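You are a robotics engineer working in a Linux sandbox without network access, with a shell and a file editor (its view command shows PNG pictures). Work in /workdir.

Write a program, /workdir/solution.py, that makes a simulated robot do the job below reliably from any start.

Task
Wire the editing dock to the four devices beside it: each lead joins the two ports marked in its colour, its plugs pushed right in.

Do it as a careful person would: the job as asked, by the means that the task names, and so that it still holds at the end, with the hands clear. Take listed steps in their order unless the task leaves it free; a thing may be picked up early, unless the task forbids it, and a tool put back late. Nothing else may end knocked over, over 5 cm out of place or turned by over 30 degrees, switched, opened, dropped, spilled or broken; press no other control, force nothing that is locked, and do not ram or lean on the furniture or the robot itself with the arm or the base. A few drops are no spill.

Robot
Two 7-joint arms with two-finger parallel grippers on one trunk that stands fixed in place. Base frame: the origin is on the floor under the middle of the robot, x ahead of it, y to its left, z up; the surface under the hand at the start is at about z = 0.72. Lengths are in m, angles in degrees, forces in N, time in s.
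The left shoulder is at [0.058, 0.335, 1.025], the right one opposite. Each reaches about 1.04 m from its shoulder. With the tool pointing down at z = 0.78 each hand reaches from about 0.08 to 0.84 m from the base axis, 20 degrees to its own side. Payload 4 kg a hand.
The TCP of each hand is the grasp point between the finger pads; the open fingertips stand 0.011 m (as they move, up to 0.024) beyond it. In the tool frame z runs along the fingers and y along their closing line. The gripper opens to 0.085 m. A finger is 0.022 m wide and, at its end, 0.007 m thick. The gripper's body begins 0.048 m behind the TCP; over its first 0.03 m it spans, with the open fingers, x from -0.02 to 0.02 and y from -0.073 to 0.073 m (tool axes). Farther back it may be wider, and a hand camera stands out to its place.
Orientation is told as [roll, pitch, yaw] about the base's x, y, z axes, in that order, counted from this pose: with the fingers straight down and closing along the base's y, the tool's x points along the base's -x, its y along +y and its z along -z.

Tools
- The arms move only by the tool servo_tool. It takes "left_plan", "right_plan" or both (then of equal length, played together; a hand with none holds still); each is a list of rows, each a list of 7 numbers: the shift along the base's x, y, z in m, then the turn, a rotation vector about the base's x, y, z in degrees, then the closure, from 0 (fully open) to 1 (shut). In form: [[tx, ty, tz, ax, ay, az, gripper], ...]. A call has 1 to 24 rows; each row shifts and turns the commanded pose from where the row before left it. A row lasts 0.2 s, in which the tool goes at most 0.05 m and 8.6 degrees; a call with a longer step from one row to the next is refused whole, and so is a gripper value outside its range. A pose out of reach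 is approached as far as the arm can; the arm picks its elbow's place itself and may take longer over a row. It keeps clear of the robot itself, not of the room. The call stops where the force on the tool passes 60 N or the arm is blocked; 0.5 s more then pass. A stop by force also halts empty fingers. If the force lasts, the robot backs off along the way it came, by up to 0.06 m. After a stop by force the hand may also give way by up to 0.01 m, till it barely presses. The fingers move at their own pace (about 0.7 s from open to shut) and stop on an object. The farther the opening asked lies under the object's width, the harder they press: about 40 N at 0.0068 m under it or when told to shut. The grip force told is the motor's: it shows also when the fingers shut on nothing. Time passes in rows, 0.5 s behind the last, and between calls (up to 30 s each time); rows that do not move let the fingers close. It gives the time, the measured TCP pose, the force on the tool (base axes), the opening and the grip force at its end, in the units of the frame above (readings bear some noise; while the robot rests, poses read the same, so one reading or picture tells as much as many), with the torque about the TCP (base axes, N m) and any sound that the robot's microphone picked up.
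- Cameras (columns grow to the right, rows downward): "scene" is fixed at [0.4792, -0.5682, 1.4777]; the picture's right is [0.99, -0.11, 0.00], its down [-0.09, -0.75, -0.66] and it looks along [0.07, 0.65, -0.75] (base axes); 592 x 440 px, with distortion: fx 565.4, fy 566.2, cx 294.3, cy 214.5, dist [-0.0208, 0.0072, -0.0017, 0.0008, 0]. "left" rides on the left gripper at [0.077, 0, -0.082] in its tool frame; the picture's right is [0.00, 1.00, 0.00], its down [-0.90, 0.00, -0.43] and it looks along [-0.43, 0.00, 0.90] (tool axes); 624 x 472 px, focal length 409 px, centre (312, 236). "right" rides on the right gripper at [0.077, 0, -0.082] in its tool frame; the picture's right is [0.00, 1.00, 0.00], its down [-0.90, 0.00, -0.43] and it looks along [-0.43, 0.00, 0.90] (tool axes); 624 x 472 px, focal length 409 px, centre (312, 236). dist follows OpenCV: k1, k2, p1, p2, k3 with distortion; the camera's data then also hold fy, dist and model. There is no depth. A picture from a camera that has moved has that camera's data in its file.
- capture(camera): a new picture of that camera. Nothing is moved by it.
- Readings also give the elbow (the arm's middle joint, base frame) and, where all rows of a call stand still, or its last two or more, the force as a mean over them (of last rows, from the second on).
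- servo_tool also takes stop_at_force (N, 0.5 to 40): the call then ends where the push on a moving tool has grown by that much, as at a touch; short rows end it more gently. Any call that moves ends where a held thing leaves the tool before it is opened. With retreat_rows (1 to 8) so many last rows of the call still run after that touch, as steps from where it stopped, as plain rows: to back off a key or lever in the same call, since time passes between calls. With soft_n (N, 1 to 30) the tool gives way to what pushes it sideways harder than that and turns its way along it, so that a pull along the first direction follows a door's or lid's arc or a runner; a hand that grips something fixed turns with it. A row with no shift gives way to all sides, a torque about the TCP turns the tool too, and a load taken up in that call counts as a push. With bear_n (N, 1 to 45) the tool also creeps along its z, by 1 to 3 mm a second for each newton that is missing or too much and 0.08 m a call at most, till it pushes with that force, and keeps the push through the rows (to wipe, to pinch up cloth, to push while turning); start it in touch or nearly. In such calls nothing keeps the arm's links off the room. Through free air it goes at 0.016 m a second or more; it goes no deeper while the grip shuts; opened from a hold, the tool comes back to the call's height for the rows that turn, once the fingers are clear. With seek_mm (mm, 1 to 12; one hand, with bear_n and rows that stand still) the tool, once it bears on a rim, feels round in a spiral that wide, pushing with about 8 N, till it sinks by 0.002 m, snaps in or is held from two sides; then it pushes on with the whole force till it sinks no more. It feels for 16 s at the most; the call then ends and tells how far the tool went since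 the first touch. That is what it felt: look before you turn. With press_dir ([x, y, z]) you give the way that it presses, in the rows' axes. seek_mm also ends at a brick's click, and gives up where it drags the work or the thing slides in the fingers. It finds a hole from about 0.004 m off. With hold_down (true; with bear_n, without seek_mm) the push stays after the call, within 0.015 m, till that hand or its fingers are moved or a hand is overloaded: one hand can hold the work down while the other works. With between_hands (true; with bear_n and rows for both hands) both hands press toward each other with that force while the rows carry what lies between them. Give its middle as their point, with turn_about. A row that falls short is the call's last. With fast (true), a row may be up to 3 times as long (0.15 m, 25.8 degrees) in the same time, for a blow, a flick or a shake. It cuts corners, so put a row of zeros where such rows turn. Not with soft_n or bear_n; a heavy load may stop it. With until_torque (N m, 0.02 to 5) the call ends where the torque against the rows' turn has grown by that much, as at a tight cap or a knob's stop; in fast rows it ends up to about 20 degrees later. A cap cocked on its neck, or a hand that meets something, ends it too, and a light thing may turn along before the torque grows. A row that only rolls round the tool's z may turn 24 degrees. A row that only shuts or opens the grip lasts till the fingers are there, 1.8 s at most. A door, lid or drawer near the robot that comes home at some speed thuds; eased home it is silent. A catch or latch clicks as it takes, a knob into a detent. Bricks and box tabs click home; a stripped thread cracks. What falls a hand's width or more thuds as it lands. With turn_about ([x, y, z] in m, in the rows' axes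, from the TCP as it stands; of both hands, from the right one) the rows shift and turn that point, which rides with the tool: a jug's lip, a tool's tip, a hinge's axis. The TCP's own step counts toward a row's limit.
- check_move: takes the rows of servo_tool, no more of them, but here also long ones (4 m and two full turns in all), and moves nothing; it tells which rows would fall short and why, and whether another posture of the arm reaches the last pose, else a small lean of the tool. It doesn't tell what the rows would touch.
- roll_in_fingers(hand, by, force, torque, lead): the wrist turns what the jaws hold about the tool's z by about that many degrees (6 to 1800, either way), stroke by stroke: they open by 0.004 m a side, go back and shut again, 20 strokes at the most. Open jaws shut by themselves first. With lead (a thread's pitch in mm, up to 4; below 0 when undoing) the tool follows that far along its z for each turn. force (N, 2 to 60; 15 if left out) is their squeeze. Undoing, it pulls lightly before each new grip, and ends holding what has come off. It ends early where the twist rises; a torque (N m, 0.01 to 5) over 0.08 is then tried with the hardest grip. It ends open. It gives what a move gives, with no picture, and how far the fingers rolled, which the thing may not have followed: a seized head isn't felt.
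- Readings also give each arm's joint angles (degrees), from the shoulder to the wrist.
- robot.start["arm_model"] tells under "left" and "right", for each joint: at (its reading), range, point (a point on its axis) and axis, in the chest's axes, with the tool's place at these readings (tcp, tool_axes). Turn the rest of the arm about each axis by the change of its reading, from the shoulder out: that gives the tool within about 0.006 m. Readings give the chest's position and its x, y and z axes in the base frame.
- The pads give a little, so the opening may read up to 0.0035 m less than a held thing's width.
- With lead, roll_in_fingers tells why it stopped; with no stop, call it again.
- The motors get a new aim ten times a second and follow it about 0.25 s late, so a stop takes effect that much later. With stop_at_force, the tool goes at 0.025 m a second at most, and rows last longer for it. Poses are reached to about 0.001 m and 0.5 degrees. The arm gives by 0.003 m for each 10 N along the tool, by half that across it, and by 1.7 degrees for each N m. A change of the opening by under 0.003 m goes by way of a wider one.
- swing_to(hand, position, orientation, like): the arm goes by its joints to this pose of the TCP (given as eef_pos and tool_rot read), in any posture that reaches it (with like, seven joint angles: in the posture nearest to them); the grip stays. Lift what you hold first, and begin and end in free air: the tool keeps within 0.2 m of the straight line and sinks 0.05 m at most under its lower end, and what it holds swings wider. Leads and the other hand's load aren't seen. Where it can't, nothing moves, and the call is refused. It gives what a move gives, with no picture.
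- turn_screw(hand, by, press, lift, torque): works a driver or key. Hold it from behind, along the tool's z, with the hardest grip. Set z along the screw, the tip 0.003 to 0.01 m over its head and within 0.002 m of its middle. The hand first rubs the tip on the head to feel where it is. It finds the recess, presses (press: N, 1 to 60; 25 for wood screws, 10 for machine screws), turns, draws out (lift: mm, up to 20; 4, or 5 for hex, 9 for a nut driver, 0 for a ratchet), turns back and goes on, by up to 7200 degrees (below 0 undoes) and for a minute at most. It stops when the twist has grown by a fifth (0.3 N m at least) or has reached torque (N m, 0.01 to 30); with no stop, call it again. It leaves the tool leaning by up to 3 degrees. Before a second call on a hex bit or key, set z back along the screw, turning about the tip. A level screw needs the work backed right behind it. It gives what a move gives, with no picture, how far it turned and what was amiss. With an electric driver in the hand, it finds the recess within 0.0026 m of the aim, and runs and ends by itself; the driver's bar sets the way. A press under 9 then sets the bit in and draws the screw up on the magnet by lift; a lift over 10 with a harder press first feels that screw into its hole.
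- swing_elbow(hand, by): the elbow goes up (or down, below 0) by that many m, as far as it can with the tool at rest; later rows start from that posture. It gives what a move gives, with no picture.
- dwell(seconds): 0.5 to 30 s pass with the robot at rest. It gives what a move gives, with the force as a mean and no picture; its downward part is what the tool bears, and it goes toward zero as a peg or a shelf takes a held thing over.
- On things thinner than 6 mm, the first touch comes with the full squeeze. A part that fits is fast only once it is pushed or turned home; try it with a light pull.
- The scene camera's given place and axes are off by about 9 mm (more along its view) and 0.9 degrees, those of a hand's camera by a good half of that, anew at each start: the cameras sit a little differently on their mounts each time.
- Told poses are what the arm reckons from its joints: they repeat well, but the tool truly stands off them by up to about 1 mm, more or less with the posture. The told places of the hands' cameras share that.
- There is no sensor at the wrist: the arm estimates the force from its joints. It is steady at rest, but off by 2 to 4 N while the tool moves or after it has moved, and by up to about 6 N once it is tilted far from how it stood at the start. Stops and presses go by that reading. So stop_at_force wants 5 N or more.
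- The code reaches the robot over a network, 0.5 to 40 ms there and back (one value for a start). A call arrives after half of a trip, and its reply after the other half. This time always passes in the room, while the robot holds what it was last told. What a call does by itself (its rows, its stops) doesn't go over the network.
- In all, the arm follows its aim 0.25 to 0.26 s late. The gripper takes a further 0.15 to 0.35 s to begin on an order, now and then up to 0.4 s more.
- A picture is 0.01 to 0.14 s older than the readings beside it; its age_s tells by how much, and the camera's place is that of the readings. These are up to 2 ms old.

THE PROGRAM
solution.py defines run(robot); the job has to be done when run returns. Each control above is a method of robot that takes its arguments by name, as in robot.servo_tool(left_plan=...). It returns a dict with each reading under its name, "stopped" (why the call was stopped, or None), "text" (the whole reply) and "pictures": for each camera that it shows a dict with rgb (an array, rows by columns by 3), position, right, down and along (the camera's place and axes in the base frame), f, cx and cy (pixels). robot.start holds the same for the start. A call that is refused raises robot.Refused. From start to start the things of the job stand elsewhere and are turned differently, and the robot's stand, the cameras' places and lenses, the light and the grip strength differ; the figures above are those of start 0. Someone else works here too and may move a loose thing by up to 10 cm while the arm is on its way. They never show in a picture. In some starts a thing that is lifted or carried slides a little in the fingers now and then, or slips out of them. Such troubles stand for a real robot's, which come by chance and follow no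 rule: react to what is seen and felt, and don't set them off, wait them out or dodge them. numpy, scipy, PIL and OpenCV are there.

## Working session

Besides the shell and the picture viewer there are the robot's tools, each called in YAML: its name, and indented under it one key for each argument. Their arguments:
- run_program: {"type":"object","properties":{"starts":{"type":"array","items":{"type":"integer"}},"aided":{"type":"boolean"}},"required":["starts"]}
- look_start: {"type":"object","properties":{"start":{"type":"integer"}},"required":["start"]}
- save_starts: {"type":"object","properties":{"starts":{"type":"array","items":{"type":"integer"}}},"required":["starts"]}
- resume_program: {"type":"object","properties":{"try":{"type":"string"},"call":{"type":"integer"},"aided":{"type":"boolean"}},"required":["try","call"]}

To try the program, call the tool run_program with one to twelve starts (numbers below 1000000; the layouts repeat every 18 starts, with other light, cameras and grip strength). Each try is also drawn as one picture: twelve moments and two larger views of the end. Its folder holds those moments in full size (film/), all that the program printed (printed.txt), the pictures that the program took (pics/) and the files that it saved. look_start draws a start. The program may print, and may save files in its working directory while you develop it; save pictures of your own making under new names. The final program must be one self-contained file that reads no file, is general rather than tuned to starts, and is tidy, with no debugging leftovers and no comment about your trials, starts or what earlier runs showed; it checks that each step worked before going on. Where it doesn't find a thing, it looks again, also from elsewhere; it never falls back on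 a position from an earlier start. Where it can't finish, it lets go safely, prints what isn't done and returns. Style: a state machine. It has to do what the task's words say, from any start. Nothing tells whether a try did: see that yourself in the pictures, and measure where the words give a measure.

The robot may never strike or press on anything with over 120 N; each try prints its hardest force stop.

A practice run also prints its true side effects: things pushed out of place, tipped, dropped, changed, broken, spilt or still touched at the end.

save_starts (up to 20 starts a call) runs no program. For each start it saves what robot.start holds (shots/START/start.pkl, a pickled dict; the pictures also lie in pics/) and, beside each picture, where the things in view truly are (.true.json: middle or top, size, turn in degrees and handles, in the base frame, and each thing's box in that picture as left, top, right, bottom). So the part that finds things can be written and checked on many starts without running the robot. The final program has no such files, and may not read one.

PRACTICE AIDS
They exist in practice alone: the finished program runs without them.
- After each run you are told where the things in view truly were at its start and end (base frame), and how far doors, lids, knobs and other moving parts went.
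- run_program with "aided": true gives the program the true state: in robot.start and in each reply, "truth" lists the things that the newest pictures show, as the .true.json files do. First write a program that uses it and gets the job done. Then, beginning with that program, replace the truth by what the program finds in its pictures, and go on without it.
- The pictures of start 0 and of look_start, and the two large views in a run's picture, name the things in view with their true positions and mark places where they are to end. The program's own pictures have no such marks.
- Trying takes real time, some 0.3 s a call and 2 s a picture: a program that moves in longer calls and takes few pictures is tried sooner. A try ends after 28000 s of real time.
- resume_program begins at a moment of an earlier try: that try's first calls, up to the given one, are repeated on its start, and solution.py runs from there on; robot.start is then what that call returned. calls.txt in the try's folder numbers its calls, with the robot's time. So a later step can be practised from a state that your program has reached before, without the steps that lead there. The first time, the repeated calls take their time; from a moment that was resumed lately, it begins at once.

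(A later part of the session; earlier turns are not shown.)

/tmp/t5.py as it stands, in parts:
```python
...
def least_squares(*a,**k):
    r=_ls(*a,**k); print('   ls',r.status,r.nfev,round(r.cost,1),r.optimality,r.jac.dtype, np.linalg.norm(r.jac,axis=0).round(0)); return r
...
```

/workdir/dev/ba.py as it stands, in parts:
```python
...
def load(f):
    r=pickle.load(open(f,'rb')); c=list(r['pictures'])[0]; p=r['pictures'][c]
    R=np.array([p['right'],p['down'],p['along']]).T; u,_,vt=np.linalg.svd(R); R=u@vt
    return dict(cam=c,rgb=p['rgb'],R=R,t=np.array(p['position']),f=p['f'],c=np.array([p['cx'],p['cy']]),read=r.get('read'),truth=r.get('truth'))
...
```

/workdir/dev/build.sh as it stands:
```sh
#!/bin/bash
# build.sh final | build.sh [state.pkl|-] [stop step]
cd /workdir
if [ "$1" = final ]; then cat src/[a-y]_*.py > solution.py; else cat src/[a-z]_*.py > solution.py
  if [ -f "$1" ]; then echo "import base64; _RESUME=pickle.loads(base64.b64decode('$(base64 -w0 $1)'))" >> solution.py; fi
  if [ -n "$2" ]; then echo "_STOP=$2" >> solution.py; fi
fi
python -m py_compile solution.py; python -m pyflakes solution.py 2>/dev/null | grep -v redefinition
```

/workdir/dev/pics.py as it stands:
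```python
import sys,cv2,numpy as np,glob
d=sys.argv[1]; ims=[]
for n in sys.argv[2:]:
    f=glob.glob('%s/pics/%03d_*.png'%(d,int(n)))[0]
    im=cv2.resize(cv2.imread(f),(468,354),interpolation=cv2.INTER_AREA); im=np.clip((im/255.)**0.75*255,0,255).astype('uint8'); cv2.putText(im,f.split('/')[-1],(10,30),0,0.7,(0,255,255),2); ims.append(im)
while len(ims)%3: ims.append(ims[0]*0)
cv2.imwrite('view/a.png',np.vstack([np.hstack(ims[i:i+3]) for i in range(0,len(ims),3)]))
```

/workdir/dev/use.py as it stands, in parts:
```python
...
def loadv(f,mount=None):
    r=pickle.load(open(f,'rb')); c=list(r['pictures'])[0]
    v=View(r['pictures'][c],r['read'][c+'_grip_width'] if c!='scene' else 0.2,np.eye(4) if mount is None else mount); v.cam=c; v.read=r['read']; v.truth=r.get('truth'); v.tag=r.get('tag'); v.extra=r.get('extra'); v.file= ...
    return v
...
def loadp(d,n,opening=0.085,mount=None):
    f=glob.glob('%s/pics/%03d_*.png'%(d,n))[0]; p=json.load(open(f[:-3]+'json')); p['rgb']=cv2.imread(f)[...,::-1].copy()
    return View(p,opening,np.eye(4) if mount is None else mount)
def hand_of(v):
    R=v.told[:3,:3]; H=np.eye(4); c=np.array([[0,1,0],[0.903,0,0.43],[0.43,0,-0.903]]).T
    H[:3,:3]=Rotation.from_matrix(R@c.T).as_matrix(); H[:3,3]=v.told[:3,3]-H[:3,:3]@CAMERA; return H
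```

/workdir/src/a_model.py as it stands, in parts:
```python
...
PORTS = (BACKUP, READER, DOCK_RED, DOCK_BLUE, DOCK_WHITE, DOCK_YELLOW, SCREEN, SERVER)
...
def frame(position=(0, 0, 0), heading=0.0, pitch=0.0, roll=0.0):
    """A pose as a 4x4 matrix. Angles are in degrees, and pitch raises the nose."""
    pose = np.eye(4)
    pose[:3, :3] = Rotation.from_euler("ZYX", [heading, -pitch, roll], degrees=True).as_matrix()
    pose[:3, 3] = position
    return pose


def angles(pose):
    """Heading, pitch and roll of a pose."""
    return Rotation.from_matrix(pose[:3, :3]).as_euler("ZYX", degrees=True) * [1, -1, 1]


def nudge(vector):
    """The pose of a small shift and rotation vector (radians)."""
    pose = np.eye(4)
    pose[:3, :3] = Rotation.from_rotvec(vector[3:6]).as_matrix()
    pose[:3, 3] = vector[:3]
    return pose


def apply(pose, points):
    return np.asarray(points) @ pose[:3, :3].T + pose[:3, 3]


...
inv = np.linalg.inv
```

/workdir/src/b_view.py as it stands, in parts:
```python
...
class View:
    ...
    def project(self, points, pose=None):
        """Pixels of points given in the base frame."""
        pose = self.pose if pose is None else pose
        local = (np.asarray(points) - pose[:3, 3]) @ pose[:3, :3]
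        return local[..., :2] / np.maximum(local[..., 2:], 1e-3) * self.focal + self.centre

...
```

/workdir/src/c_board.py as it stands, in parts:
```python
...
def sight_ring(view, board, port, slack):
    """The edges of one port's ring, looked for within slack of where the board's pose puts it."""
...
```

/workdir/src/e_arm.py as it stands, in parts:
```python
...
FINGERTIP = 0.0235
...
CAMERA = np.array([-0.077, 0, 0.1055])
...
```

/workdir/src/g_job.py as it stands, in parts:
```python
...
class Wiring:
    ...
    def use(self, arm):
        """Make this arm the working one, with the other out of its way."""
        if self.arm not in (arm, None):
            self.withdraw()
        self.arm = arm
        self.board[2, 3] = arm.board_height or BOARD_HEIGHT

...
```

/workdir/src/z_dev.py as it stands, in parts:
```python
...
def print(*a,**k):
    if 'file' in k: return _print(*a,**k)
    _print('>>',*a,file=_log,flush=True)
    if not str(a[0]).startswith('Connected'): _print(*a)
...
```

```bash
cd /workdir && grep -ho '"f": [0-9.]*' runs/020_start30*/pics/000_left.json runs/020_start30*/pics/000_right.json | sort | uniq -c; cat > /tmp/t7.py <<'E'
exec(open('/workdir/dev/use.py').read())
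d='runs/020_start3010'
BR=frame((0.7266,0.0523,0.7305),-2.5)
M0=nudge(np.r_[np.array([4e-3,-0.3e-3,-14.4e-3]),np.radians([0,0.4,-0.22])])
ns=(12,47,51,54,58,61,66,69,74,96,199,223)
vs=[loadp(d,n,mount=M0) for n in ns]
ss=[s for v in vs for s in (sight_ring(v,BR,p,0.018) for p in PORTS) if s]
names='bx by bz brx bry brz mx my mz mrx mry mrz f k1'.split()
def res(x):
    B=BR@nudge(x[:6]*1e-3); M=M0@nudge(x[6:12]*1e-3); out=[]
    for s in ss:
        q=(s.view.project(apply(B,s.points),s.view.told@M)-s.view.centre)/409.1
        q=q*(1+x[12]*1e-3+x[13]*1e-3*(q*q).sum(1,keepdims=True))*409.1+s.view.centre
        out.append(((q-s.pixels)*s.normals).sum(1))
    return out
for free in ([0,1,2,5,6,7,8,9,10,11],list(range(12)),[0,1,2,5,6,7,8,9,10,11,12,13],list(range(14))):
    def f(y):
        x=np.zeros(14); x[free]=y; return np.concatenate(res(x))
    r=least_squares(f,np.zeros(len(free)),loss='soft_l1'); print(round(r.cost),{names[i]:round(v,1) for i,v in zip(free,r.x)})
    x=np.zeros(14); x[free]=r.x
    for n,v in zip(ns,vs):
        I=[i for i,s in enumerate(ss) if s.view is v]; R=res(x)
        print('  ',n,np.linalg.lstsq(np.vstack([ss[i].normals for i in I]),np.concatenate([R[i] for i in I]),rcond=None)[0].round(1),end='')
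    print()
E
python /tmp/t7.py
```

```text
     24 "f": 409.1
1739 {'bx': np.float64(4.5), 'by': np.float64(-5.4), 'bz': np.float64(-3.7), 'brz': np.float64(-5.0), 'mx': np.float64(-8.0), 'my': np.float64(6.6), 'mz': np.float64(6.1), 'mrx': np.float64(17.6), 'mry': np.float64(8.3), 'mrz': np.float64(6.8)}
   12 [ 1.  -1.4]   47 [1. 0.]   51 [-0.2 -0.6]   54 [-1.5 -0.9]   58 [-0.4 -3.2]   61 [3.5 1. ]   66 [-0.1  2.2]   69 [ 1.6 -4.9]   74 [-0.8  0.1]   96 [0.  0.2]   199 [-0.2  0.9]   223 [-0.2  1. ]
1609 {'bx': np.float64(4.2), 'by': np.float64(-5.1), 'bz': np.float64(-4.3), 'brx': np.float64(12.6), 'bry': np.float64(14.7), 'brz': np.float64(-2.4), 'mx': np.float64(-9.0), 'my': np.float64(6.3), 'mz': np.float64(6.0), 'mrx': np.float64(16.5), 'mry': np.float64(12.0), 'mrz': np.float64(11.1)}
   12 [ 0.4 -1.1]   47 [ 0.7 -0. ]   51 [-0.3 -0.7]   54 [-1.4 -0.8]   58 [-0.5 -3.1]   61 [3.4 1. ]   66 [0.1 2.3]   69 [ 1.6 -4.8]   74 [-0.9  0.7]   96 [ 0.1 -0.2]   199 [-0.   0.8]   223 [-0.   0.9]
1713 {'bx': np.float64(4.7), 'by': np.float64(-5.5), 'bz': np.float64(-4.0), 'brz': np.float64(-5.2), 'mx': np.float64(-7.7), 'my': np.float64(6.6), 'mz': np.float64(3.9), 'mrx': np.float64(17.7), 'mry': np.float64(6.9), 'mrz': np.float64(6.8), 'f': np.float64(8.5), 'k1': np.float64(2.3)}
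   12 [ 0.9 -1.3]   47 [ 1.1 -0.1]   51 [-0.2 -0.6]   54 [-1.5 -0.8]   58 [-0.5 -3.2]   61 [3.4 0.8]   66 [-0.1  2.1]   69 [ 1.5 -5. ]   74 [-0.8  0.2]   96 [0.  0.2]   199 [-0.1  0.9]   223 [-0.1  1. ]
1600 {'bx': np.float64(4.2), 'by': np.float64(-5.1), 'bz': np.float64(-4.4), 'brx': np.float64(12.2), 'bry': np.float64(15.8), 'brz': np.float64(-2.4), 'mx': np.float64(-8.8), 'my': np.float64(6.4), 'mz': np.float64(5.2), 'mrx': np.float64(16.8), 'mry': np.float64(11.5), 'mrz': np.float64(11.0), 'f': np.float64(1.5), 'k1': np.float64(6.1)}
   12 [ 0.4 -1.1]   47 [ 0.8 -0.1]   51 [-0.3 -0.6]   54 [-1.4 -0.8]   58 [-0.6 -3.1]   61 [3.4 0.9]   66 [0.1 2.2]   69 [ 1.7 -4.9]   74 [-0.9  0.7]   96 [ 0.1 -0.2]   199 [-0.   0.8]   223 [-0.   0.9]
```

```bash
cd /workdir && bash dev/build.sh - 0; tail -2 solution.py
```

```text
    job.run()
_STOP=0
```

run_program:
  starts: [3010]
  aided: true

```text
start 3010: the program ran to its end; ended at 138 s after 101 calls; force stops 0; side effects: none; picture: runs/021_start3010/film.png
truly, at the start (base frame, m): red lead middle [0.646, 0.086, 0.733]; red plug middle [0.636, -0.134, 0.736], turned 177.0 degrees; red plug middle [0.656, 0.304, 0.735], turned -3.0 degrees; blue lead middle [0.574, 0.09, 0.733]; blue plug middle [0.564, -0.131, 0.736], turned 177.0 degrees; blue plug middle [0.584, 0.308, 0.735], turned -3.0 degrees; white lead middle [0.679, 0.024, 0.734]; white plug middle [0.689, 0.242, 0.736], turned -3.0 degrees; white plug middle [0.669, -0.195, 0.736], turned 177.0 degrees; yellow lead middle [0.607, 0.027, 0.734]; yellow plug middle [0.617, 0.249, 0.737], turned -3.0 degrees; yellow plug middle [0.597, -0.195, 0.737], turned 177.0 degrees; dock board middle [0.686, 0.053, 0.788], turned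 -93.0 degrees
truly, at the end (base frame, m): red lead middle [0.646, 0.086, 0.733]; red plug middle [0.636, -0.134, 0.736], turned 178.0 degrees; red plug middle [0.656, 0.304, 0.735], turned -3.0 degrees; blue lead middle [0.574, 0.09, 0.733]; blue plug middle [0.564, -0.131, 0.736], turned 177.0 degrees; blue plug middle [0.584, 0.308, 0.735], turned -3.0 degrees; white lead middle [0.604, -0.034, 0.741]; white plug middle [0.708, 0.028, 0.762], turned -92.0 degrees; white plug middle [0.669, -0.192, 0.736], turned -169.0 degrees; yellow lead middle [0.607, 0.027, 0.734]; yellow plug middle [0.617, 0.249, 0.737], turned -3.0 degrees; yellow plug middle [0.597, -0.195, 0.737], turned 177.0 degrees; dock board middle [0.686, 0.053, 0.788], turned -93.0 degrees
```

```bash
cd /workdir && cut -c1-200 runs/021_start3010/log.txt; cat > /tmp/t8.py <<'E'
exec(open('/workdir/dev/use.py').read())
for f in sorted(glob.glob('runs/021_start3010/cap*.pkl'))[:20]:
    v=loadv(f); s=v.cam; r=v.read
    roll,pitch,yaw=r[s+'_tool_rot']; H=frame(r[s+'_eef_pos'],yaw,-pitch,roll)@frame((0,0,-FINGERTIP))
    D=inv(H)@hand_of(v)
    print(f[-7:-4],s,'cam-hand base',((v.told[:3,3]-apply(H,CAMERA))*1e3).round(1),'rot',angles(D).round(2),np.round(r[s+'_joint angles']),np.round(r[s+'_wrist_force'],1))
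E
python /tmp/t8.py
```

```text
get_ready  t=0 c=0 
find_board  t=33 c=6 
   pic 1 left
calibrate  t=36 c=10 
   pic 2 right
   pic 3 right
   pic 4 right
   pic 5 right
   pic 6 right
   pic 7 right
   pic 8 right
   board 35 rings [2.4 1.7 1.1] [-0.6 -0.   0. ] abs [726.7  52.4 732.1] [-2.7 -0.   0. ] mount [0.2 1.2 7.5] [ 0.4 -0.3 -0.2]
   board 35 rings [0. 0. 0.] [-0. -0.  0.] abs [726.7  52.4 731.9] [-2.7 -0.   0. ] mount [0.2 1.1 7.6] [ 0.4 -0.3 -0.2]
   pic 9 left
   pic 10 left
   pic 11 left
   pic 12 left
   pic 13 left
   pic 14 left
   pic 15 left
   board 17 rings [ 4.7 -0.3 -5.5] [ 1.1 -0.   0. ] abs [732.2  46.  725.5] [-1.6 -0.   0. ] mount [-6.3  4.4 -6.8] [-0.8 -1.3  0.8]
   board 15 rings [ 0.5 -0.3 -0. ] [ 0.1 -0.   0. ] abs [732.6  45.7 727.6] [-1.5 -0.   0. ] mount [-6.5  5.8 -7.9] [-0.9 -1.3  0.8]
next_port left t=84 c=58 bias [array([0.7, 0.4, 0.9]), array([ 0.9,  0.5, -1.5])]
===== dock (white) try 1
find_plug left t=84 c=58 
   pic 16 left
   board 5 rings [ 1.8  2.4 -0. ] [-0.3 -0.   0. ]
   fit white HDMI 1 seen 1.00 at [-45.7 204.8   5. ] [89.5 -0.4  0.2] moved [-1.2  0.7 -0.5] [-0.5 -0.4  0.2] err [-4.6 -4.5 -1.8] [ 0.7 -0.4  0.2]
approach left t=88 c=62 
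   pic 17 left
   pic 18 left
   fit white HDMI 2 seen 0.99 at [-44.4 207.1   5.3] [90.3 -2.5  1.7] moved [ 2.4 -1.3  0.3] [ 0.8 -2.1  1.5] err [-2.2 -5.8 -1.6] [ 1.5 -2.5  1.7]
take left t=96 c=68 slide 0 aside 16 tilt 15 roll -10 [ -46  -70 -140]
carry left t=102 c=72 w 0.0211 held [17.5 -0.  -3.1] [ -0.  -17.6   0.8] dev [ 0.2  0.4 -0.5] [0.1 0.1 0. ]
aim left t=106 c=74  [ -52  -64 -118]
   pic 19 left
   fit white HDMI 1 seen 0.38 at [-82.9 -25.1  47.4] [ 0.4 -0.9  1.1] moved [ 1.2 -1.1 -0.4] [ 0.2 -1.   0.9] err [ 2.5 -5.3 -1.2] [ 0.6 -2.9  1.1]
   board 0 rings [-5.2 -1.3 -0. ] [ 0.3 -0.   0. ]
   board 0 rings [-5.2 -1.3 -0. ] [ 0.3 -0.   0. ]
   pic 20 left
   board 5 rings [-4.2 -2.  -0. ] [ 0.2 -0.   0. ]
insert left t=113 c=81 w 0.0211 held [18.5 -1.1 -3.8] [  0.3 -18.5   1.8] [-59 -59 -80]
   call 86 left F [ 0.2  2.  -1. ] w 0.0211 stopped in row 3 (left hand): it sank and bears again, or is held from two sides; the commanded pose is now the measured one ['the left tool went since the 
release left t=120 c=86 plug at [-0.1  1.6  0.5] [0.1 0.1 1.2] stretch 0.626
   pic 21 left
   board 6 rings [ 0.5 -0.  -0. ] [ 0. -0.  0.]
   fit white HDMI 1 seen 1.00 at [ -0.7 -23.6  32.2] [0.9 0.7 0.1] moved [ 0.3 -0.1  0.2] [0.9 0.7 0.1] err [ 4.  -5.2 -1.4] [ 1.3 -1.3  0.2]
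   fit white HDMI 1 seen 1.00 at [ -0.8 -23.6  32.3] [0.9 0.8 0.1] moved [ 8.2 -0.1  0.3] [0.9 0.8 0.1] err [ 3.9 -5.2 -1.3] [ 1.3 -1.2  0.2]
>> Connected: dock (white).
   pic 22 right
   pic 23 left
001 left cam-hand base [ 0.8  0.5 -1.8] rot [0.01 0.03 0.08] [ -70.   19. -109.  113. -147.  -62.  -50.] [0.9 1.1 1. ]
002 right cam-hand base [0.7 0.5 0.7] rot [ 0.05 -0.05  0.05] [   9.   48.  -57.   76. -121.  -70.  -74.] [-1.7 -2.3 -0.9]
003 right cam-hand base [0.5 0.6 1. ] rot [0.04 0.06 0.06] [  -6.   59.  -65.   77. -117.  -58.  -31.] [-0.7 -2.1 -0.7]
004 right cam-hand base [0.7 0.4 0.7] rot [ 0.08 -0.01  0.11] [  18.   66.  -56.   30. -128.  -93.  -44.] [-0.5 -0.3  0.3]
005 right cam-hand base [0.7 0.2 0.8] rot [ 0.05 -0.03  0.03] [  28.   65.  -44.   39. -121.  -86.  -93.] [ 0.4 -3.2 -0.8]
006 right cam-hand base [0.8 0.2 1.1] rot [ 0.03 -0.03  0.13] [  16.   51.  -42.   91.  -96.  -53. -102.] [-0.6 -4.4 -1.8]
007 right cam-hand base [0.7 0.8 1. ] rot [-0.02 -0.07  0.04] [  -9.   62.  -69.   86. -103.  -52.  -74.] [-0.9 -2.   1.3]
008 right cam-hand base [0.5 0.1 0.9] rot [ 0.01 -0.03  0.11] [  26.   68.  -53.   48. -106.  -86.  -71.] [-1.6 -2.9 -0.6]
009 left cam-hand base [ 1.2  0.6 -1.5] rot [ 0.04 -0.03  0.1 ] [ -10.   43.  -63.   91. -121.  -62.  -65.] [ 1.6  0.8 -0.7]
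010 left cam-hand base [ 0.6  0.7 -1.3] rot [0.   0.   0.11] [  13.   57.  -46.   63. -121.  -74.  -93.] [0.9 2.1 0.1]
011 left cam-hand base [ 0.8  0.4 -1.8] rot [0.09 0.   0.03] [   3.   62.  -59.   44. -129.  -88.  -38.] [ 0.6  0.4 -0.3]
012 left cam-hand base [ 0.8 -0.  -1.6] rot [ 0.05 -0.08  0.03] [ -20.   60.  -70.   81. -118.  -58.  -16.] [ 0.2 -0.3  0. ]
013 left cam-hand base [ 1.3  0.6 -1.3] rot [-0.03 -0.07  0.06] [ 16.  39. -18. 104. -98. -25. -97.] [ 0.  -0.4 -0.3]
014 left cam-hand base [ 0.9  0.5 -1.3] rot [-0.02 -0.04  0.04] [  10.   61.  -56.   71. -104.  -77.  -72.] [0.9 1.4 0. ]
015 left cam-hand base [ 1.   0.5 -1.6] rot [ 0.09 -0.08  0.07] [ -24.   63.  -73.   89. -108.  -50.  -57.] [ 0.1  0.4 -0.2]
016 left cam-hand base [ 0.7  0.6 -1.6] rot [0.04 0.01 0.02] [ -19.   57.  -73.   67. -126.  -88.  -41.] [ 1.3 -0.2  0.6]
017 left cam-hand base [ 0.4  0.6 -1.5] rot [-0.02  0.12  0.11] [   2.   64.  -46.   56. -120.  -76. -130.] [-0.1  2.   0. ]
018 left cam-hand base [ 0.5  0.8 -2.1] rot [-0.    0.08  0.07] [  -2.   61.  -46.   71. -117.  -70. -140.] [1.  0.9 0.5]
019 left cam-hand base [ 0.9  0.8 -1.7] rot [-0.02 -0.04  0.08] [   4.   65.  -59.   80. -104.  -62.  -78.] [1.1 1.2 1. ]
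020 left cam-hand base [ 0.8  0.2 -1.5] rot [ 0.07 -0.06  0.09] [   4.   61.  -66.   64. -116.  -78.  -60.] [1.6 1.7 0.3]
```

```bash
cd /workdir && cat > /tmp/t9.py <<'E'
exec(open('/workdir/dev/use.py').read())
fs=sorted(glob.glob('runs/021_start3010/cap*.pkl'))
v=loadv(fs[8]); print([t for t in v.truth if 'board' in t['name']], [t for t in v.truth if 'plug' in t['name']][:1])
for side,idx in (('right',range(1,8)),('left',[0,*range(8,16),19,20,22])):
    vs=[loadv(fs[i]) for i in idx]
    BR=frame((0.7267,0.0524,0.7319 if side=='right' else 0.7295),-2.7)
    S=[[s for s in (sight_ring(v,BR,p,0.018) for p in PORTS) if s] for v in vs]
    def f(x):
        out=[]
        for i,(v,ss) in enumerate(zip(vs,S)):
            M=nudge(np.r_[x[3+3*i:6+3*i],x[:3]]*1e-3)
            out+=[((v.project(apply(BR,s.points),v.told@M)-s.pixels)*s.normals).sum(1) for s in ss]
        return np.concatenate(out)
    r=least_squares(f,np.zeros(3+3*len(vs)),loss='soft_l1'); print(side,r.cost,len(r.fun),np.degrees(r.x[:3]*1e-3))
    for i,v in enumerate(vs):
        t=r.x[3+3*i:6+3*i]; print(idx[i]+1,len(S[i]),'cam',t.round(1),'base',(v.told[:3,:3]@t).round(1),'norm %.1f'%np.linalg.norm(t),angles(hand_of(v)).round(),(v.told[:3,3]*1e3).round())
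E
python /tmp/t9.py
```

```text
[{'name': 'dock board', 'centre': [0.686, 0.053, 0.788], 'size': [0.7, 0.3, 0.136], 'yaw': -93.0, 'tilt': 0, 'foot_top_z': [0.72, 0.856]}] [{'name': 'red plug', 'centre': [0.636, -0.134, 0.736], 'size': [0.017, 0.01, 0.049], 'yaw': 177.0, 'tilt': 90, 'foot_top_z': [0.731, 0.741]}]
right 81.58725190832365 1387 [-0.1176  0.2228  0.3911]
2 7 cam [0.5 1.4 8.1] base [ 6.8  0.2 -4.7] norm 8.2 [-2. 20.  0.] [ 491.   -6. 1002.]
3 4 cam [0.5 1.3 7.1] base [ 4.8  3.6 -4.1] norm 7.3 [33. 20. -0.] [ 574. -105.  939.]
4 5 cam [0.5 1.4 7.6] base [ 4.9  0.4 -6. ] norm 7.8 [-2.  3.  1.] [ 593.   -4. 1001.]
5 4 cam [0.3 1.2 7.2] base [ 4.9 -3.4 -4.2] norm 7.3 [-37.  20.  -0.] [581.  99. 940.]
6 5 cam [0.4 1.3 7.5] base [ 7.2  0.2 -2.6] norm 7.7 [-2. 35.  0.] [514.  -2. 882.]
7 5 cam [0.3 1.3 7.4] base [ 6.3  1.7 -3.7] norm 7.5 [-2. 22. 15.] [554. -56. 913.]
8 5 cam [0.4 1.5 7.7] base [ 6.5 -1.4 -4. ] norm 7.8 [ -2.  22. -15.] [558.  51. 913.]
left 458.1789774112786 2452 [ 0.3487  0.416  -0.0435]
1 7 cam [ 7.1 -3.6 -9.9] base [-9.4  7.1  4.7] norm 12.7 [ 0. 18.  0.] [ 302.  243. 1099.]
9 7 cam [  5.6   0.7 -12.2] base [-7.9  6.   9. ] norm 13.4 [-3. 20. -0.] [ 488.  126. 1000.]
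10 4 cam [  5.    4.5 -10.3] base [-6.2  2.  10.4] norm 12.3 [33. 20.  0.] [580.  12. 937.]
11 5 cam [  2.9  -0.3 -13.1] base [-6.3  3.2 11.4] norm 13.4 [-3.  3. -0.] [603. 113. 999.]
12 4 cam [ -0.1  -2.  -13.3] base [-8.7  6.6  7.9] norm 13.5 [-38.  20.   0.] [590. 215. 936.]
13 5 cam [  5.8   3.7 -11.6] base [-7.9  6.1  9. ] norm 13.5 [-3. 35.  1.] [523. 117. 879.]
14 5 cam [  4.7   2.8 -11.7] base [-6.9  1.9 10.7] norm 12.9 [-3. 22. 15.] [562.  62. 910.]
15 5 cam [  3.   -0.2 -12.6] base [-8.7  6.3  7.3] norm 13.0 [ -3.  22. -15.] [568. 169. 911.]
16 5 cam [  3.8  -0.4 -11.9] base [-5.8  3.9 10.4] norm 12.5 [-1.  2.  0.] [ 546.  239. 1030.]
20 6 cam [  4.2   1.6 -12.8] base [-6.3  4.4 11.2] norm 13.6 [-2. 12. -0.] [547.  38. 965.]
21 5 cam [  3.8   1.1 -12.7] base [-6.7  4.  10.8] norm 13.3 [-2. 12. -0.] [568.  27. 959.]
23 6 cam [  3.8  -0.4 -12.3] base [-5.5  3.9 11. ] norm 12.9 [-2. -0.  0.] [ 529.  241. 1092.]
```

```bash
cd /workdir && cat > /tmp/t10.py <<'E'
exec(open('/workdir/dev/use.py').read())
fs=sorted(glob.glob('runs/021_start3010/cap*.pkl'))
idx=[0,*range(8,16),19,20,22]
vs=[loadv(fs[i]) for i in idx]
BR=frame((0.7267,0.0524,0.7295),-2.7)
S=[[s for s in (sight_ring(v,BR,p,0.018) for p in PORTS) if s] for v in vs]
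def res(x):
    out=[]
    for v,ss in zip(vs,S):
        P=v.told@nudge(x[:6]*1e-3); P[:3,:3]=nudge(x[6:12]*1e-3)[:3,:3]@P[:3,:3]; P[:3,3]+=x[6:9]*1e-3
        B=BR@nudge(np.r_[0,0,0,x[12:15]]*1e-3)
        out.append(np.concatenate([((v.project(apply(B,s.points),P)-s.pixels)*s.normals).sum(1) for s in ss]))
    return out
r=least_squares(lambda x:np.concatenate(res(x)),np.zeros(15),loss='soft_l1'); print(r.cost,r.x.round(1)); print([np.median(abs(m)).round(1) for m in res(r.x)])
# per view, free pose
for i,v,ss in zip(idx,vs,S):
    f=lambda x: np.concatenate([((v.project(apply(BR,s.points),v.told@nudge(x*1e-3))-s.pixels)*s.normals).sum(1) for s in ss])
    r=least_squares(f,np.zeros(6),loss='soft_l1'); print(i+1,r.x[:3].round(1),np.degrees(r.x[3:]*1e-3).round(2),round(r.cost/len(r.fun),3),'base',(v.told[:3,:3]@r.x[:3]).round(1),np.degrees(v.told[:3,:3]@r.x[3:]*1e-3).round(2),np.round(v.read['left_joint angles']))
E
python /tmp/t10.py
```

```text
1964.324752827278 [-4.6  6.7 -7.8 21.5 15.   4.1 -4.2  5.8  3.  -0.2 -3.   3.   7.3 21.   3.3]
[np.float64(0.6), np.float64(0.4), np.float64(0.5), np.float64(0.8), np.float64(2.2), np.float64(1.3), np.float64(1.7), np.float64(4.2), np.float64(0.6), np.float64(0.6), np.float64(0.3), np.float64(1.1)]
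1 [ 6.6 -9.1 -9.3] [-0.21  0.46 -0.09] 0.035 base [-13.1   6.5   0.5] [ 0.28 -0.21  0.38] [ -70.   19. -109.  113. -147.  -62.  -50.]
9 [  5.7  -5.5 -12.2] [-0.66  0.41 -0.03] 0.031 base [-12.2   6.3   4.6] [ 0.23 -0.67  0.31] [ -10.   43.  -63.   91. -121.  -62.  -65.]
10 [  3.5   0.5 -10.8] [-0.58  0.76 -0.25] 0.027 base [-8.1 -1.   7.9] [ 0.61 -0.3   0.72] [  13.   57.  -46.   63. -121.  -74.  -93.]
11 [  3.   -0.7 -13. ] [ 0.27  0.37 -0.14] 0.033 base [-6.7  3.4 11.1] [0.27 0.25 0.29] [   3.   62.  -59.   44. -129.  -88.  -38.]
12 [ -0.2  -1.7 -13.3] [0.43 0.45 0.  ] 0.031 base [-8.6  6.3  8.1] [0.51 0.14 0.32] [ -20.   60.  -70.   81. -118.  -58.  -16.]
13 [  4.9  -2.8 -11.6] [-1.13  0.59 -0.24] 0.045 base [-11.3   5.4   3.3] [ 0.03 -1.14  0.62] [ 16.  39. -18. 104. -98. -25. -97.]
14 [  3.1  -1.2 -11.8] [-0.6   0.78 -0.26] 0.041 base [-9.6  0.9  7.5] [ 0.36 -0.75  0.59] [  10.   61.  -56.   71. -104.  -77.  -72.]
15 [  3.6  -1.8 -12.5] [-0.02  0.31  0.16] 0.07 base [-9.6  6.7  6. ] [ 0.32 -0.04  0.12] [ -24.   63.  -73.   89. -108.  -50.  -57.]
16 [  3.9  -1.3 -11.8] [ 0.2   0.4  -0.04] 0.031 base [-6.5  4.1  9.8] [0.34 0.19 0.22] [ -19.   57.  -73.   67. -126.  -88.  -41.]
20 [  5.4   0.4 -12.8] [ 0.12  0.21 -0.01] 1.655 base [-7.2  5.7 10.5] [0.17 0.12 0.13] [   4.   61.  -66.   64. -116.  -78.  -60.]
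21 [  4.4  -1.  -12.6] [-0.12  0.29 -0.05] 0.046 base [-8.3  4.6  9.4] [ 0.2  -0.12  0.22] [   7.   62.  -63.   58. -118.  -77.  -57.]
23 [  3.3  -0.4 -12.5] [ 0.37  0.47 -0.09] 0.058 base [-5.5  3.4 11.2] [0.4  0.36 0.28] [ -18.   53.  -75.   62. -129.  -96.  -39.]
```

```bash
cd /workdir && cat > /tmp/t11.py <<'E'
exec(open('/workdir/dev/use.py').read())
st=pickle.load(open(sorted(glob.glob('runs/021_start3010/state*.pkl'))[0],'rb'))['start']
m=st['arm_model']['left']; print({k:np.round(v,3).tolist() for k,v in m.items()})
C=np.eye(4); C[:3,:3]=np.array(st['chest axes']).T; C[:3,3]=st['chest position']
def chain(q):
    T=np.eye(4)
    for a,at,p,ax in zip(q,m['at'],m['point'],m['axis']):
        R=np.eye(4); R[:3,:3]=Rotation.from_rotvec(np.array(ax)*np.radians(a-at)).as_matrix(); R[:3,3]=p-R[:3,:3]@p; T=T@R
    return C@T
fs=sorted(glob.glob('runs/021_start3010/cap*.pkl'))
idx=[0,*range(8,16),20,22]
vs=[loadv(fs[i]) for i in idx]
for v in vs: print('fk-told',((apply(chain(v.read['left_joint angles']),m['tcp'])-v.read['left_eef_pos'])*1e3).round(1),end=' ')
print()
BR=frame((0.7267,0.0524,0.7295),-2.7)
S=[[s for s in (sight_ring(v,BR,p,0.018) for p in PORTS) if s] for v in vs]
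def res(x):
    out=[]; B=BR@nudge(np.r_[x[6:9],0,0,x[9]]*1e-3)
    for v,ss in zip(vs,S):
        q=np.array(v.read['left_joint angles']); P=chain(q+x[10:])@inv(chain(q))@v.told@nudge(x[:6]*1e-3)
        out.append(np.concatenate([((v.project(apply(B,s.points),P)-s.pixels)*s.normals).sum(1) for s in ss]))
    return out
for J in [[j] for j in range(1,6)]+[[4,5],[1,2,3,4,5]]:
    free=list(range(10))+[10+j for j in J]
    def f(y):
        x=np.zeros(17); x[free]=y; return np.concatenate(res(x))
    r=least_squares(f,np.zeros(len(free)),loss='soft_l1'); print(np.array(J)+1,round(r.cost),r.x.round(2))
E
python /tmp/t11.py
```

```text
Traceback (most recent call last):
  File "/tmp/t11.py", line 3, in <module>
    m=st['arm_model']['left']; print({k:np.round(v,3).tolist() for k,v in m.items()})
                                        ~~~~~~~~^^^^^
numpy._core._exceptions._UFuncOutputCastingError: Cannot cast ufunc 'multiply' output from dtype('float64') to dtype('bool') with casting rule 'same_kind'
```

```bash
cd /workdir && sed -i "s/print({k:np.round(v,3).tolist() for k,v in m.items()})/print(m)/" /tmp/t11.py && python /tmp/t11.py
```

```text
{'at': [-7.5, 25.66, -35.79, 80.36, 14.72, 79.18, 151.63], 'range': [[-175.0, 175.0], [-126.0, 126.0], [-175.0, 175.0], [2.0, 145.0], [-175.0, 175.0], [-117.0, 117.0], [-175.0, 175.0]], 'point': [[0.06, 0.33, -0.1284], [0.0593, 0.3353, 0.0], [0.1488, 0.3535, 0.1896], [0.2364, 0.3598, 0.3809], [0.4134, 0.2567, 0.3418], [0.5046, 0.2069, 0.3211], [0.5031, 0.2068, 0.1536]], 'axis': [[0.0, 0.0, -1.0], [-0.1304, 0.9915, 0.0], [0.4293, 0.0565, 0.9014], [0.4169, 0.873, -0.2533], [0.8618, -0.4682, -0.1954], [0.4767, 0.8791, -0.0041], [-0.0088, 0.0001, -1.0]], 'slides': [False, False, False, False, False, False, False], 'tcp': [0.5018, 0.2068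, 0.0116], 'tool_axes': [[-1.0, 0.0017, 0.0088], [0.0017, 1.0, 0.0001], [-0.0088, 0.0001, -1.0]]}
fk-told [-0.1 -0.1 -0. ] fk-told [-0.1  0.3 -0.3] fk-told [-0.5 -0.7 -0. ] fk-told [-0.4  0.1 -0.3] fk-told [-0.2 -0.1  0. ] fk-told [-0.2 -0.8 -0.5] fk-told [-0.2  0.2 -0.5] fk-told [-0.1  0.1 -0.4] fk-told [-0.4 -0.6  0.5] fk-told [ 0.1 -0.3  0.5] fk-told [ 0.2 -0.3  0.3] 
[2] 1234 [-2.22  0.94 -5.79  2.69  7.19 -1.94  8.1  -5.68  2.38 -1.2  -0.61]
[3] 892 [-0.49  5.73 -8.84 16.07  7.02 -6.12  5.16  1.02 -3.17  7.47  0.55]
[4] 1361 [-2.27  3.93 -7.48 15.64 11.16 -5.61  1.22 -5.17 -5.7   0.42  0.33]
[5] 1445 [-5.35  5.6  -7.88 17.3  17.93 -0.63  3.18 -7.07 -3.47  2.8  -0.26]
[6] 730 [ -1.21   6.27 -12.47   8.01   4.93 -10.23   0.26  -0.22   2.58   5.65  -0.85]
[5 6] 730 [ -1.15   6.27 -12.49   7.99   4.79 -10.3    0.26  -0.14   2.61   5.64   0.01  -0.86]
[2 3 4 5 6] 117 [  1.04   2.   -10.04   1.34   0.06 -13.04   0.06   0.28  -0.23   3.21  -0.25   0.11   0.35   0.04  -0.6 ]
```

```bash
cd /workdir && ls -d runs/0{14,15,16,17,18,19}_* | tr '\n' ' '; nproc; cat > dev/kin.py <<'E'
exec(open('/workdir/dev/use.py').read())
class Kin:
    def __init__(s,d,side):
        st=pickle.load(open(sorted(glob.glob(d+'/state*.pkl'))[0],'rb'))['start']; s.m=st['arm_model'][side]
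        s.C=np.eye(4); s.C[:3,:3]=np.array(st['chest axes']).T; s.C[:3,3]=st['chest position']
    def chain(s,q):
        T=np.eye(4); m=s.m; out=[]
        for a,at,p,ax in zip(q,m['at'],m['point'],m['axis']):
            R=np.eye(4); R[:3,:3]=Rotation.from_rotvec(np.array(ax)*np.radians(a-at)).as_matrix(); R[:3,3]=p-R[:3,:3]@p; T=T@R
            W=s.C@T; w=W[:3,:3]@ax; out.append(np.r_[np.cross(apply(W,p),w),w])
        return np.array(out)*np.pi/180
def gather(d,side):
    K=Kin(d,side); vs=[loadv(f) for f in sorted(glob.glob(d+'/cap*.pkl'))]; out=[]
    last=[v for v in vs if v.cam==side and v.extra['port'] is not None]
    if not last: return K,[],None,None
    B,M=last[0].extra['board'],last[0].extra['mount']
    for v in vs:
        if v.cam!=side or v.tag=='find_board': continue
        v.mount=M; v.J=K.chain(v.read[side+'_joint angles'])
        ss=[s for s in (sight_ring(v,B,p,0.012 if v.tag=='calibrate' else 0.006) for p in PORTS) if s]
        if len(ss)>=3: v.ss=ss; out.append(v)
    return K,out,B,M
def solve(vs,B,M,sig,hs=0.02):
    spread=np.r_[0.05,0.05,hs,0.1,[0.005]*3,[0.01]*3,sig*np.ones(7)]
    def parts(x):
        c=x*spread; return B@nudge([*c[:3],0,0,c[3]]),nudge(c[4:10]),c[10:]
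    def res(x):
        b,m,dq=parts(x); out=[]
        for v in vs:
            P=nudge(dq@v.J)@v.told@m
            out+=[((v.project(apply(b,s.points),P)-s.pixels)*s.normals).sum(1) for s in v.ss]
        return np.concatenate(out)
    r=least_squares(lambda x:np.r_[res(x),x],np.zeros(17),loss='soft_l1')
    return (*parts(r.x),np.median(abs(res(r.x))))
E
cat > /tmp/t12.py <<'E'
exec(open('/workdir/dev/kin.py').read())
from multiprocessing import Pool
def one(a):
    d,side=a; K,vs,B,M=gather(d,side)
    if len(vs)<8: return None
    b,m,dq,r=solve(vs,B,M,0.3); b0,m0,_,r0=solve(vs,B,M,1e-5)
    tcp=np.array([apply(nudge(dq@v.J),hand_of(v)[:3,3])-hand_of(v)[:3,3] for v in vs])*1e3
    return '%s %s n%d res %.2f->%.2f dq %s mount %s | used %s tcp sd %s'%(d[5:],side[0],len(vs),r0,r,dq.round(2),(m[:3,3]*1e3).round(1),(M[:3,3]*1e3).round(1),tcp.std(0).round(1))
jobs=[(d,s) for d in sorted(glob.glob('runs/019_*')+glob.glob('runs/021_*')) for s in('left','right')]
with Pool(6) as p:
    for o in p.imap(one,jobs):
        if o: print(o,flush=True)
E
OMP_NUM_THREADS=1 python /tmp/t12.py
```

```text
runs/014_start22 runs/015_start22 runs/016_start24 runs/016_start27 runs/016_start37 runs/016_start41 runs/017_start25 runs/017_start26 runs/017_start28 runs/017_start29 runs/017_start30 runs/017_start31 runs/017_start32 runs/017_start37 runs/018_start31 runs/019_start1008 runs/019_start1010 runs/019_start1011 runs/019_start1023 runs/019_start1024 runs/019_start1025 runs/019_start1999 runs/019_start2004 runs/019_start2007 runs/019_start2009 runs/019_start2010 runs/019_start2011 2
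019_start1008 l n19 res 0.22->0.22 dq [ 0.   -0.05 -0.03  0.03 -0.01 -0.   -0.1 ] mount [  4.1   2.1 -11.1] | used [  4.5   2.3 -11.2] tcp sd [0.  0.  0.1]
019_start1008 r n17 res 0.23->0.22 dq [ 0.   -0.05 -0.03 -0.01 -0.02 -0.    0.  ] mount [-5.4  2.1  4.5] | used [-5.9  1.9  4.2] tcp sd [0.1 0.  0. ]
019_start1010 l n20 res 0.22->0.21 dq [ 0.01 -0.    0.02 -0.01 -0.05  0.04  0.09] mount [ 3.2 -3.1  8.6] | used [ 3.9 -3.5  8.6] tcp sd [0. 0. 0.]
019_start1010 r n18 res 0.26->0.24 dq [ 0.02  0.03  0.04 -0.05  0.01  0.06 -0.06] mount [-0.6 -0.7  3.8] | used [-0.4 -1.6  3.5] tcp sd [0.1 0.1 0.1]
019_start1011 l n23 res 0.18->0.17 dq [ 0.01 -0.08 -0.05  0.04  0.   -0.05  0.05] mount [1.5 3.5 8.1] | used [1.3 3.8 8.1] tcp sd [0.1 0.  0.1]
019_start1011 r n18 res 0.24->0.22 dq [-0.02 -0.08 -0.03 -0.01  0.05  0.05 -0.05] mount [-5.9  3.1 -2.4] | used [-6.5  2.9 -2.7] tcp sd [0.1 0.1 0.1]
019_start1023 l n22 res 0.23->0.22 dq [ 0.02 -0.1  -0.11  0.03 -0.01 -0.1   0.11] mount [ 0.8 -1.3 -1.6] | used [ 1.2 -0.8 -1.5] tcp sd [0.1 0.1 0.1]
019_start1023 r n15 res 0.20->0.19 dq [ 0.   -0.02 -0.01 -0.02 -0.    0.01  0.09] mount [3.8 4.2 2.7] | used [3.3 3.6 2.8] tcp sd [0. 0. 0.]
019_start1024 l n16 res 0.19->0.18 dq [ 0.   -0.02  0.05 -0.01 -0.04  0.09  0.09] mount [ 1.1  0.9 -2.8] | used [ 1.3  0.9 -3.1] tcp sd [0.1 0.  0.1]
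019_start1024 r n20 res 0.27->0.26 dq [ 0.01  0.02  0.01 -0.06 -0.03  0.02  0.19] mount [ 2.5  1.5 -3.7] | used [ 1.8  0.4 -4. ] tcp sd [0.1 0.1 0. ]
019_start1025 l n16 res 0.19->0.18 dq [ 0.02 -0.02 -0.    0.02  0.04 -0.06 -0.09] mount [-8.2 -0.7 -5.1] | used [-8.4 -1.1 -4.8] tcp sd [0.1 0.  0.1]
019_start1025 r n19 res 0.24->0.23 dq [ 0.01  0.01  0.03 -0.05 -0.02  0.04 -0.06] mount [0.6 2.2 0.1] | used [ 0.9  1.3 -0.2] tcp sd [0. 0. 0.]
019_start1999 l n30 res 0.24->0.20 dq [ 0.05 -0.07  0.03 -0.08 -0.1   0.03  0.26] mount [ 7.  -3.   5.7] | used [ 7.8 -3.1  5.4] tcp sd [0.1 0.2 0.1]
019_start2004 l n18 res 0.23->0.20 dq [-0.   -0.06  0.04 -0.01  0.01 -0.05 -0.17] mount [ 3.  -1.4 -9.3] | used [ 2.3 -1.2 -9.6] tcp sd [0.1 0.1 0.2]
019_start2004 r n18 res 0.29->0.26 dq [-0.   -0.01  0.03 -0.06  0.03  0.1   0.05] mount [ 1.1 -3.1 -0.4] | used [ 0.4 -3.6 -1.1] tcp sd [0.1 0.1 0.1]
019_start2007 l n17 res 0.18->0.16 dq [-0.02 -0.05  0.02  0.06 -0.02  0.03  0.05] mount [ 0.1  1.7 -5.1] | used [-0.3  1.2 -5. ] tcp sd [0.1 0.1 0.1]
019_start2007 r n16 res 0.28->0.25 dq [ 0.01 -0.02 -0.03 -0.02 -0.05  0.01  0.04] mount [ 0.8 -2.8  2.8] | used [ 0.5 -3.5  2.8] tcp sd [0.1 0.  0. ]
019_start2009 l n18 res 0.23->0.22 dq [-0.02 -0.07 -0.01  0.01 -0.01  0.03  0.03] mount [ 1.5  0.6 -0. ] | used [ 1.6  1.  -0.5] tcp sd [0.  0.  0.1]
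019_start2009 r n18 res 0.26->0.24 dq [ 0.    0.01  0.05 -0.05 -0.02  0.01  0.07] mount [-2.6  4.9 -2.1] | used [-2.7  4.2 -2.4] tcp sd [0.1 0.1 0.1]
019_start2010 l n14 res 0.18->0.16 dq [ 0.01 -0.04 -0.    0.05  0.01 -0.   -0.13] mount [ 1.5  0.7 -6.5] | used [ 1.3  0.6 -6.6] tcp sd [0.  0.1 0. ]
019_start2010 r n25 res 0.32->0.24 dq [-0.   -0.05 -0.17  0.06 -0.06 -0.04  0.24] mount [-1.9  3.4 11.1] | used [-3.1  3.5 10.9] tcp sd [0.2 0.1 0.2]
019_start2011 l n20 res 0.29->0.17 dq [ 0.03  0.07  0.08 -0.06 -0.17 -0.02  0.06] mount [-2.9 -3.6 -2.5] | used [-2.7 -4.2 -1.6] tcp sd [0.2 0.2 0.1]
019_start2011 r n17 res 0.29->0.27 dq [-0.01  0.02  0.01  0.05  0.06  0.02 -0.06] mount [0.9 0.2 7.9] | used [ 1.3 -0.8  8.1] tcp sd [0.1 0.1 0. ]
021_start3010 l n11 res 0.62->0.19 dq [-0.   -0.31  0.09  0.37  0.03 -0.57 -0.12] mount [ 1.1  1.7 -9.7] | used [-6.5  5.8 -7.9] tcp sd [0.8 0.8 0.9]
021_start3010 r n8 res 0.30->0.28 dq [ 0.02 -0.2  -0.11  0.12  0.04 -0.04 -0.01] mount [-0.4  0.7  7.7] | used [0.2 1.1 7.6] tcp sd [0.1 0.1 0.2]
```

```bash
cd /workdir && ls runs/020_start3003/pics/*.png | xargs -n1 basename | tail -32 | tr '\n' ' '; echo; ls runs/020_start3011/pics/*.png | xargs -n1 basename | tail -18 | tr '\n' ' '; python dev/pics.py runs/020_start3003 $(ls runs/020_start3003/pics/*.png | xargs -n1 basename | tail -27 | head -15 | cut -c1-3)
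```

```text
280_left.png 290_left.png 295_right.png 298_right.png 301_right.png 311_right.png 322_left.png 326_left.png 329_left.png 332_left.png 345_left.png 356_left.png 370_left.png 373_left.png 376_left.png 387_left.png 390_left.png 393_left.png 405_left.png 415_left.png 420_left.png 424_left.png 428_right.png 432_left.png 436_left.png 439_left.png 442_left.png 451_left.png 461_left.png 465_left.png 469_left.png 475_right.png 
275_left.png 279_left.png 282_left.png 291_left.png 295_left.png 305_left.png 309_left.png 313_left.png 316_left.png 331_left.png 334_left.png 337_left.png 346_left.png 349_left.png 359_left.png 363_left.png 367_left.png 371_left.png 
```

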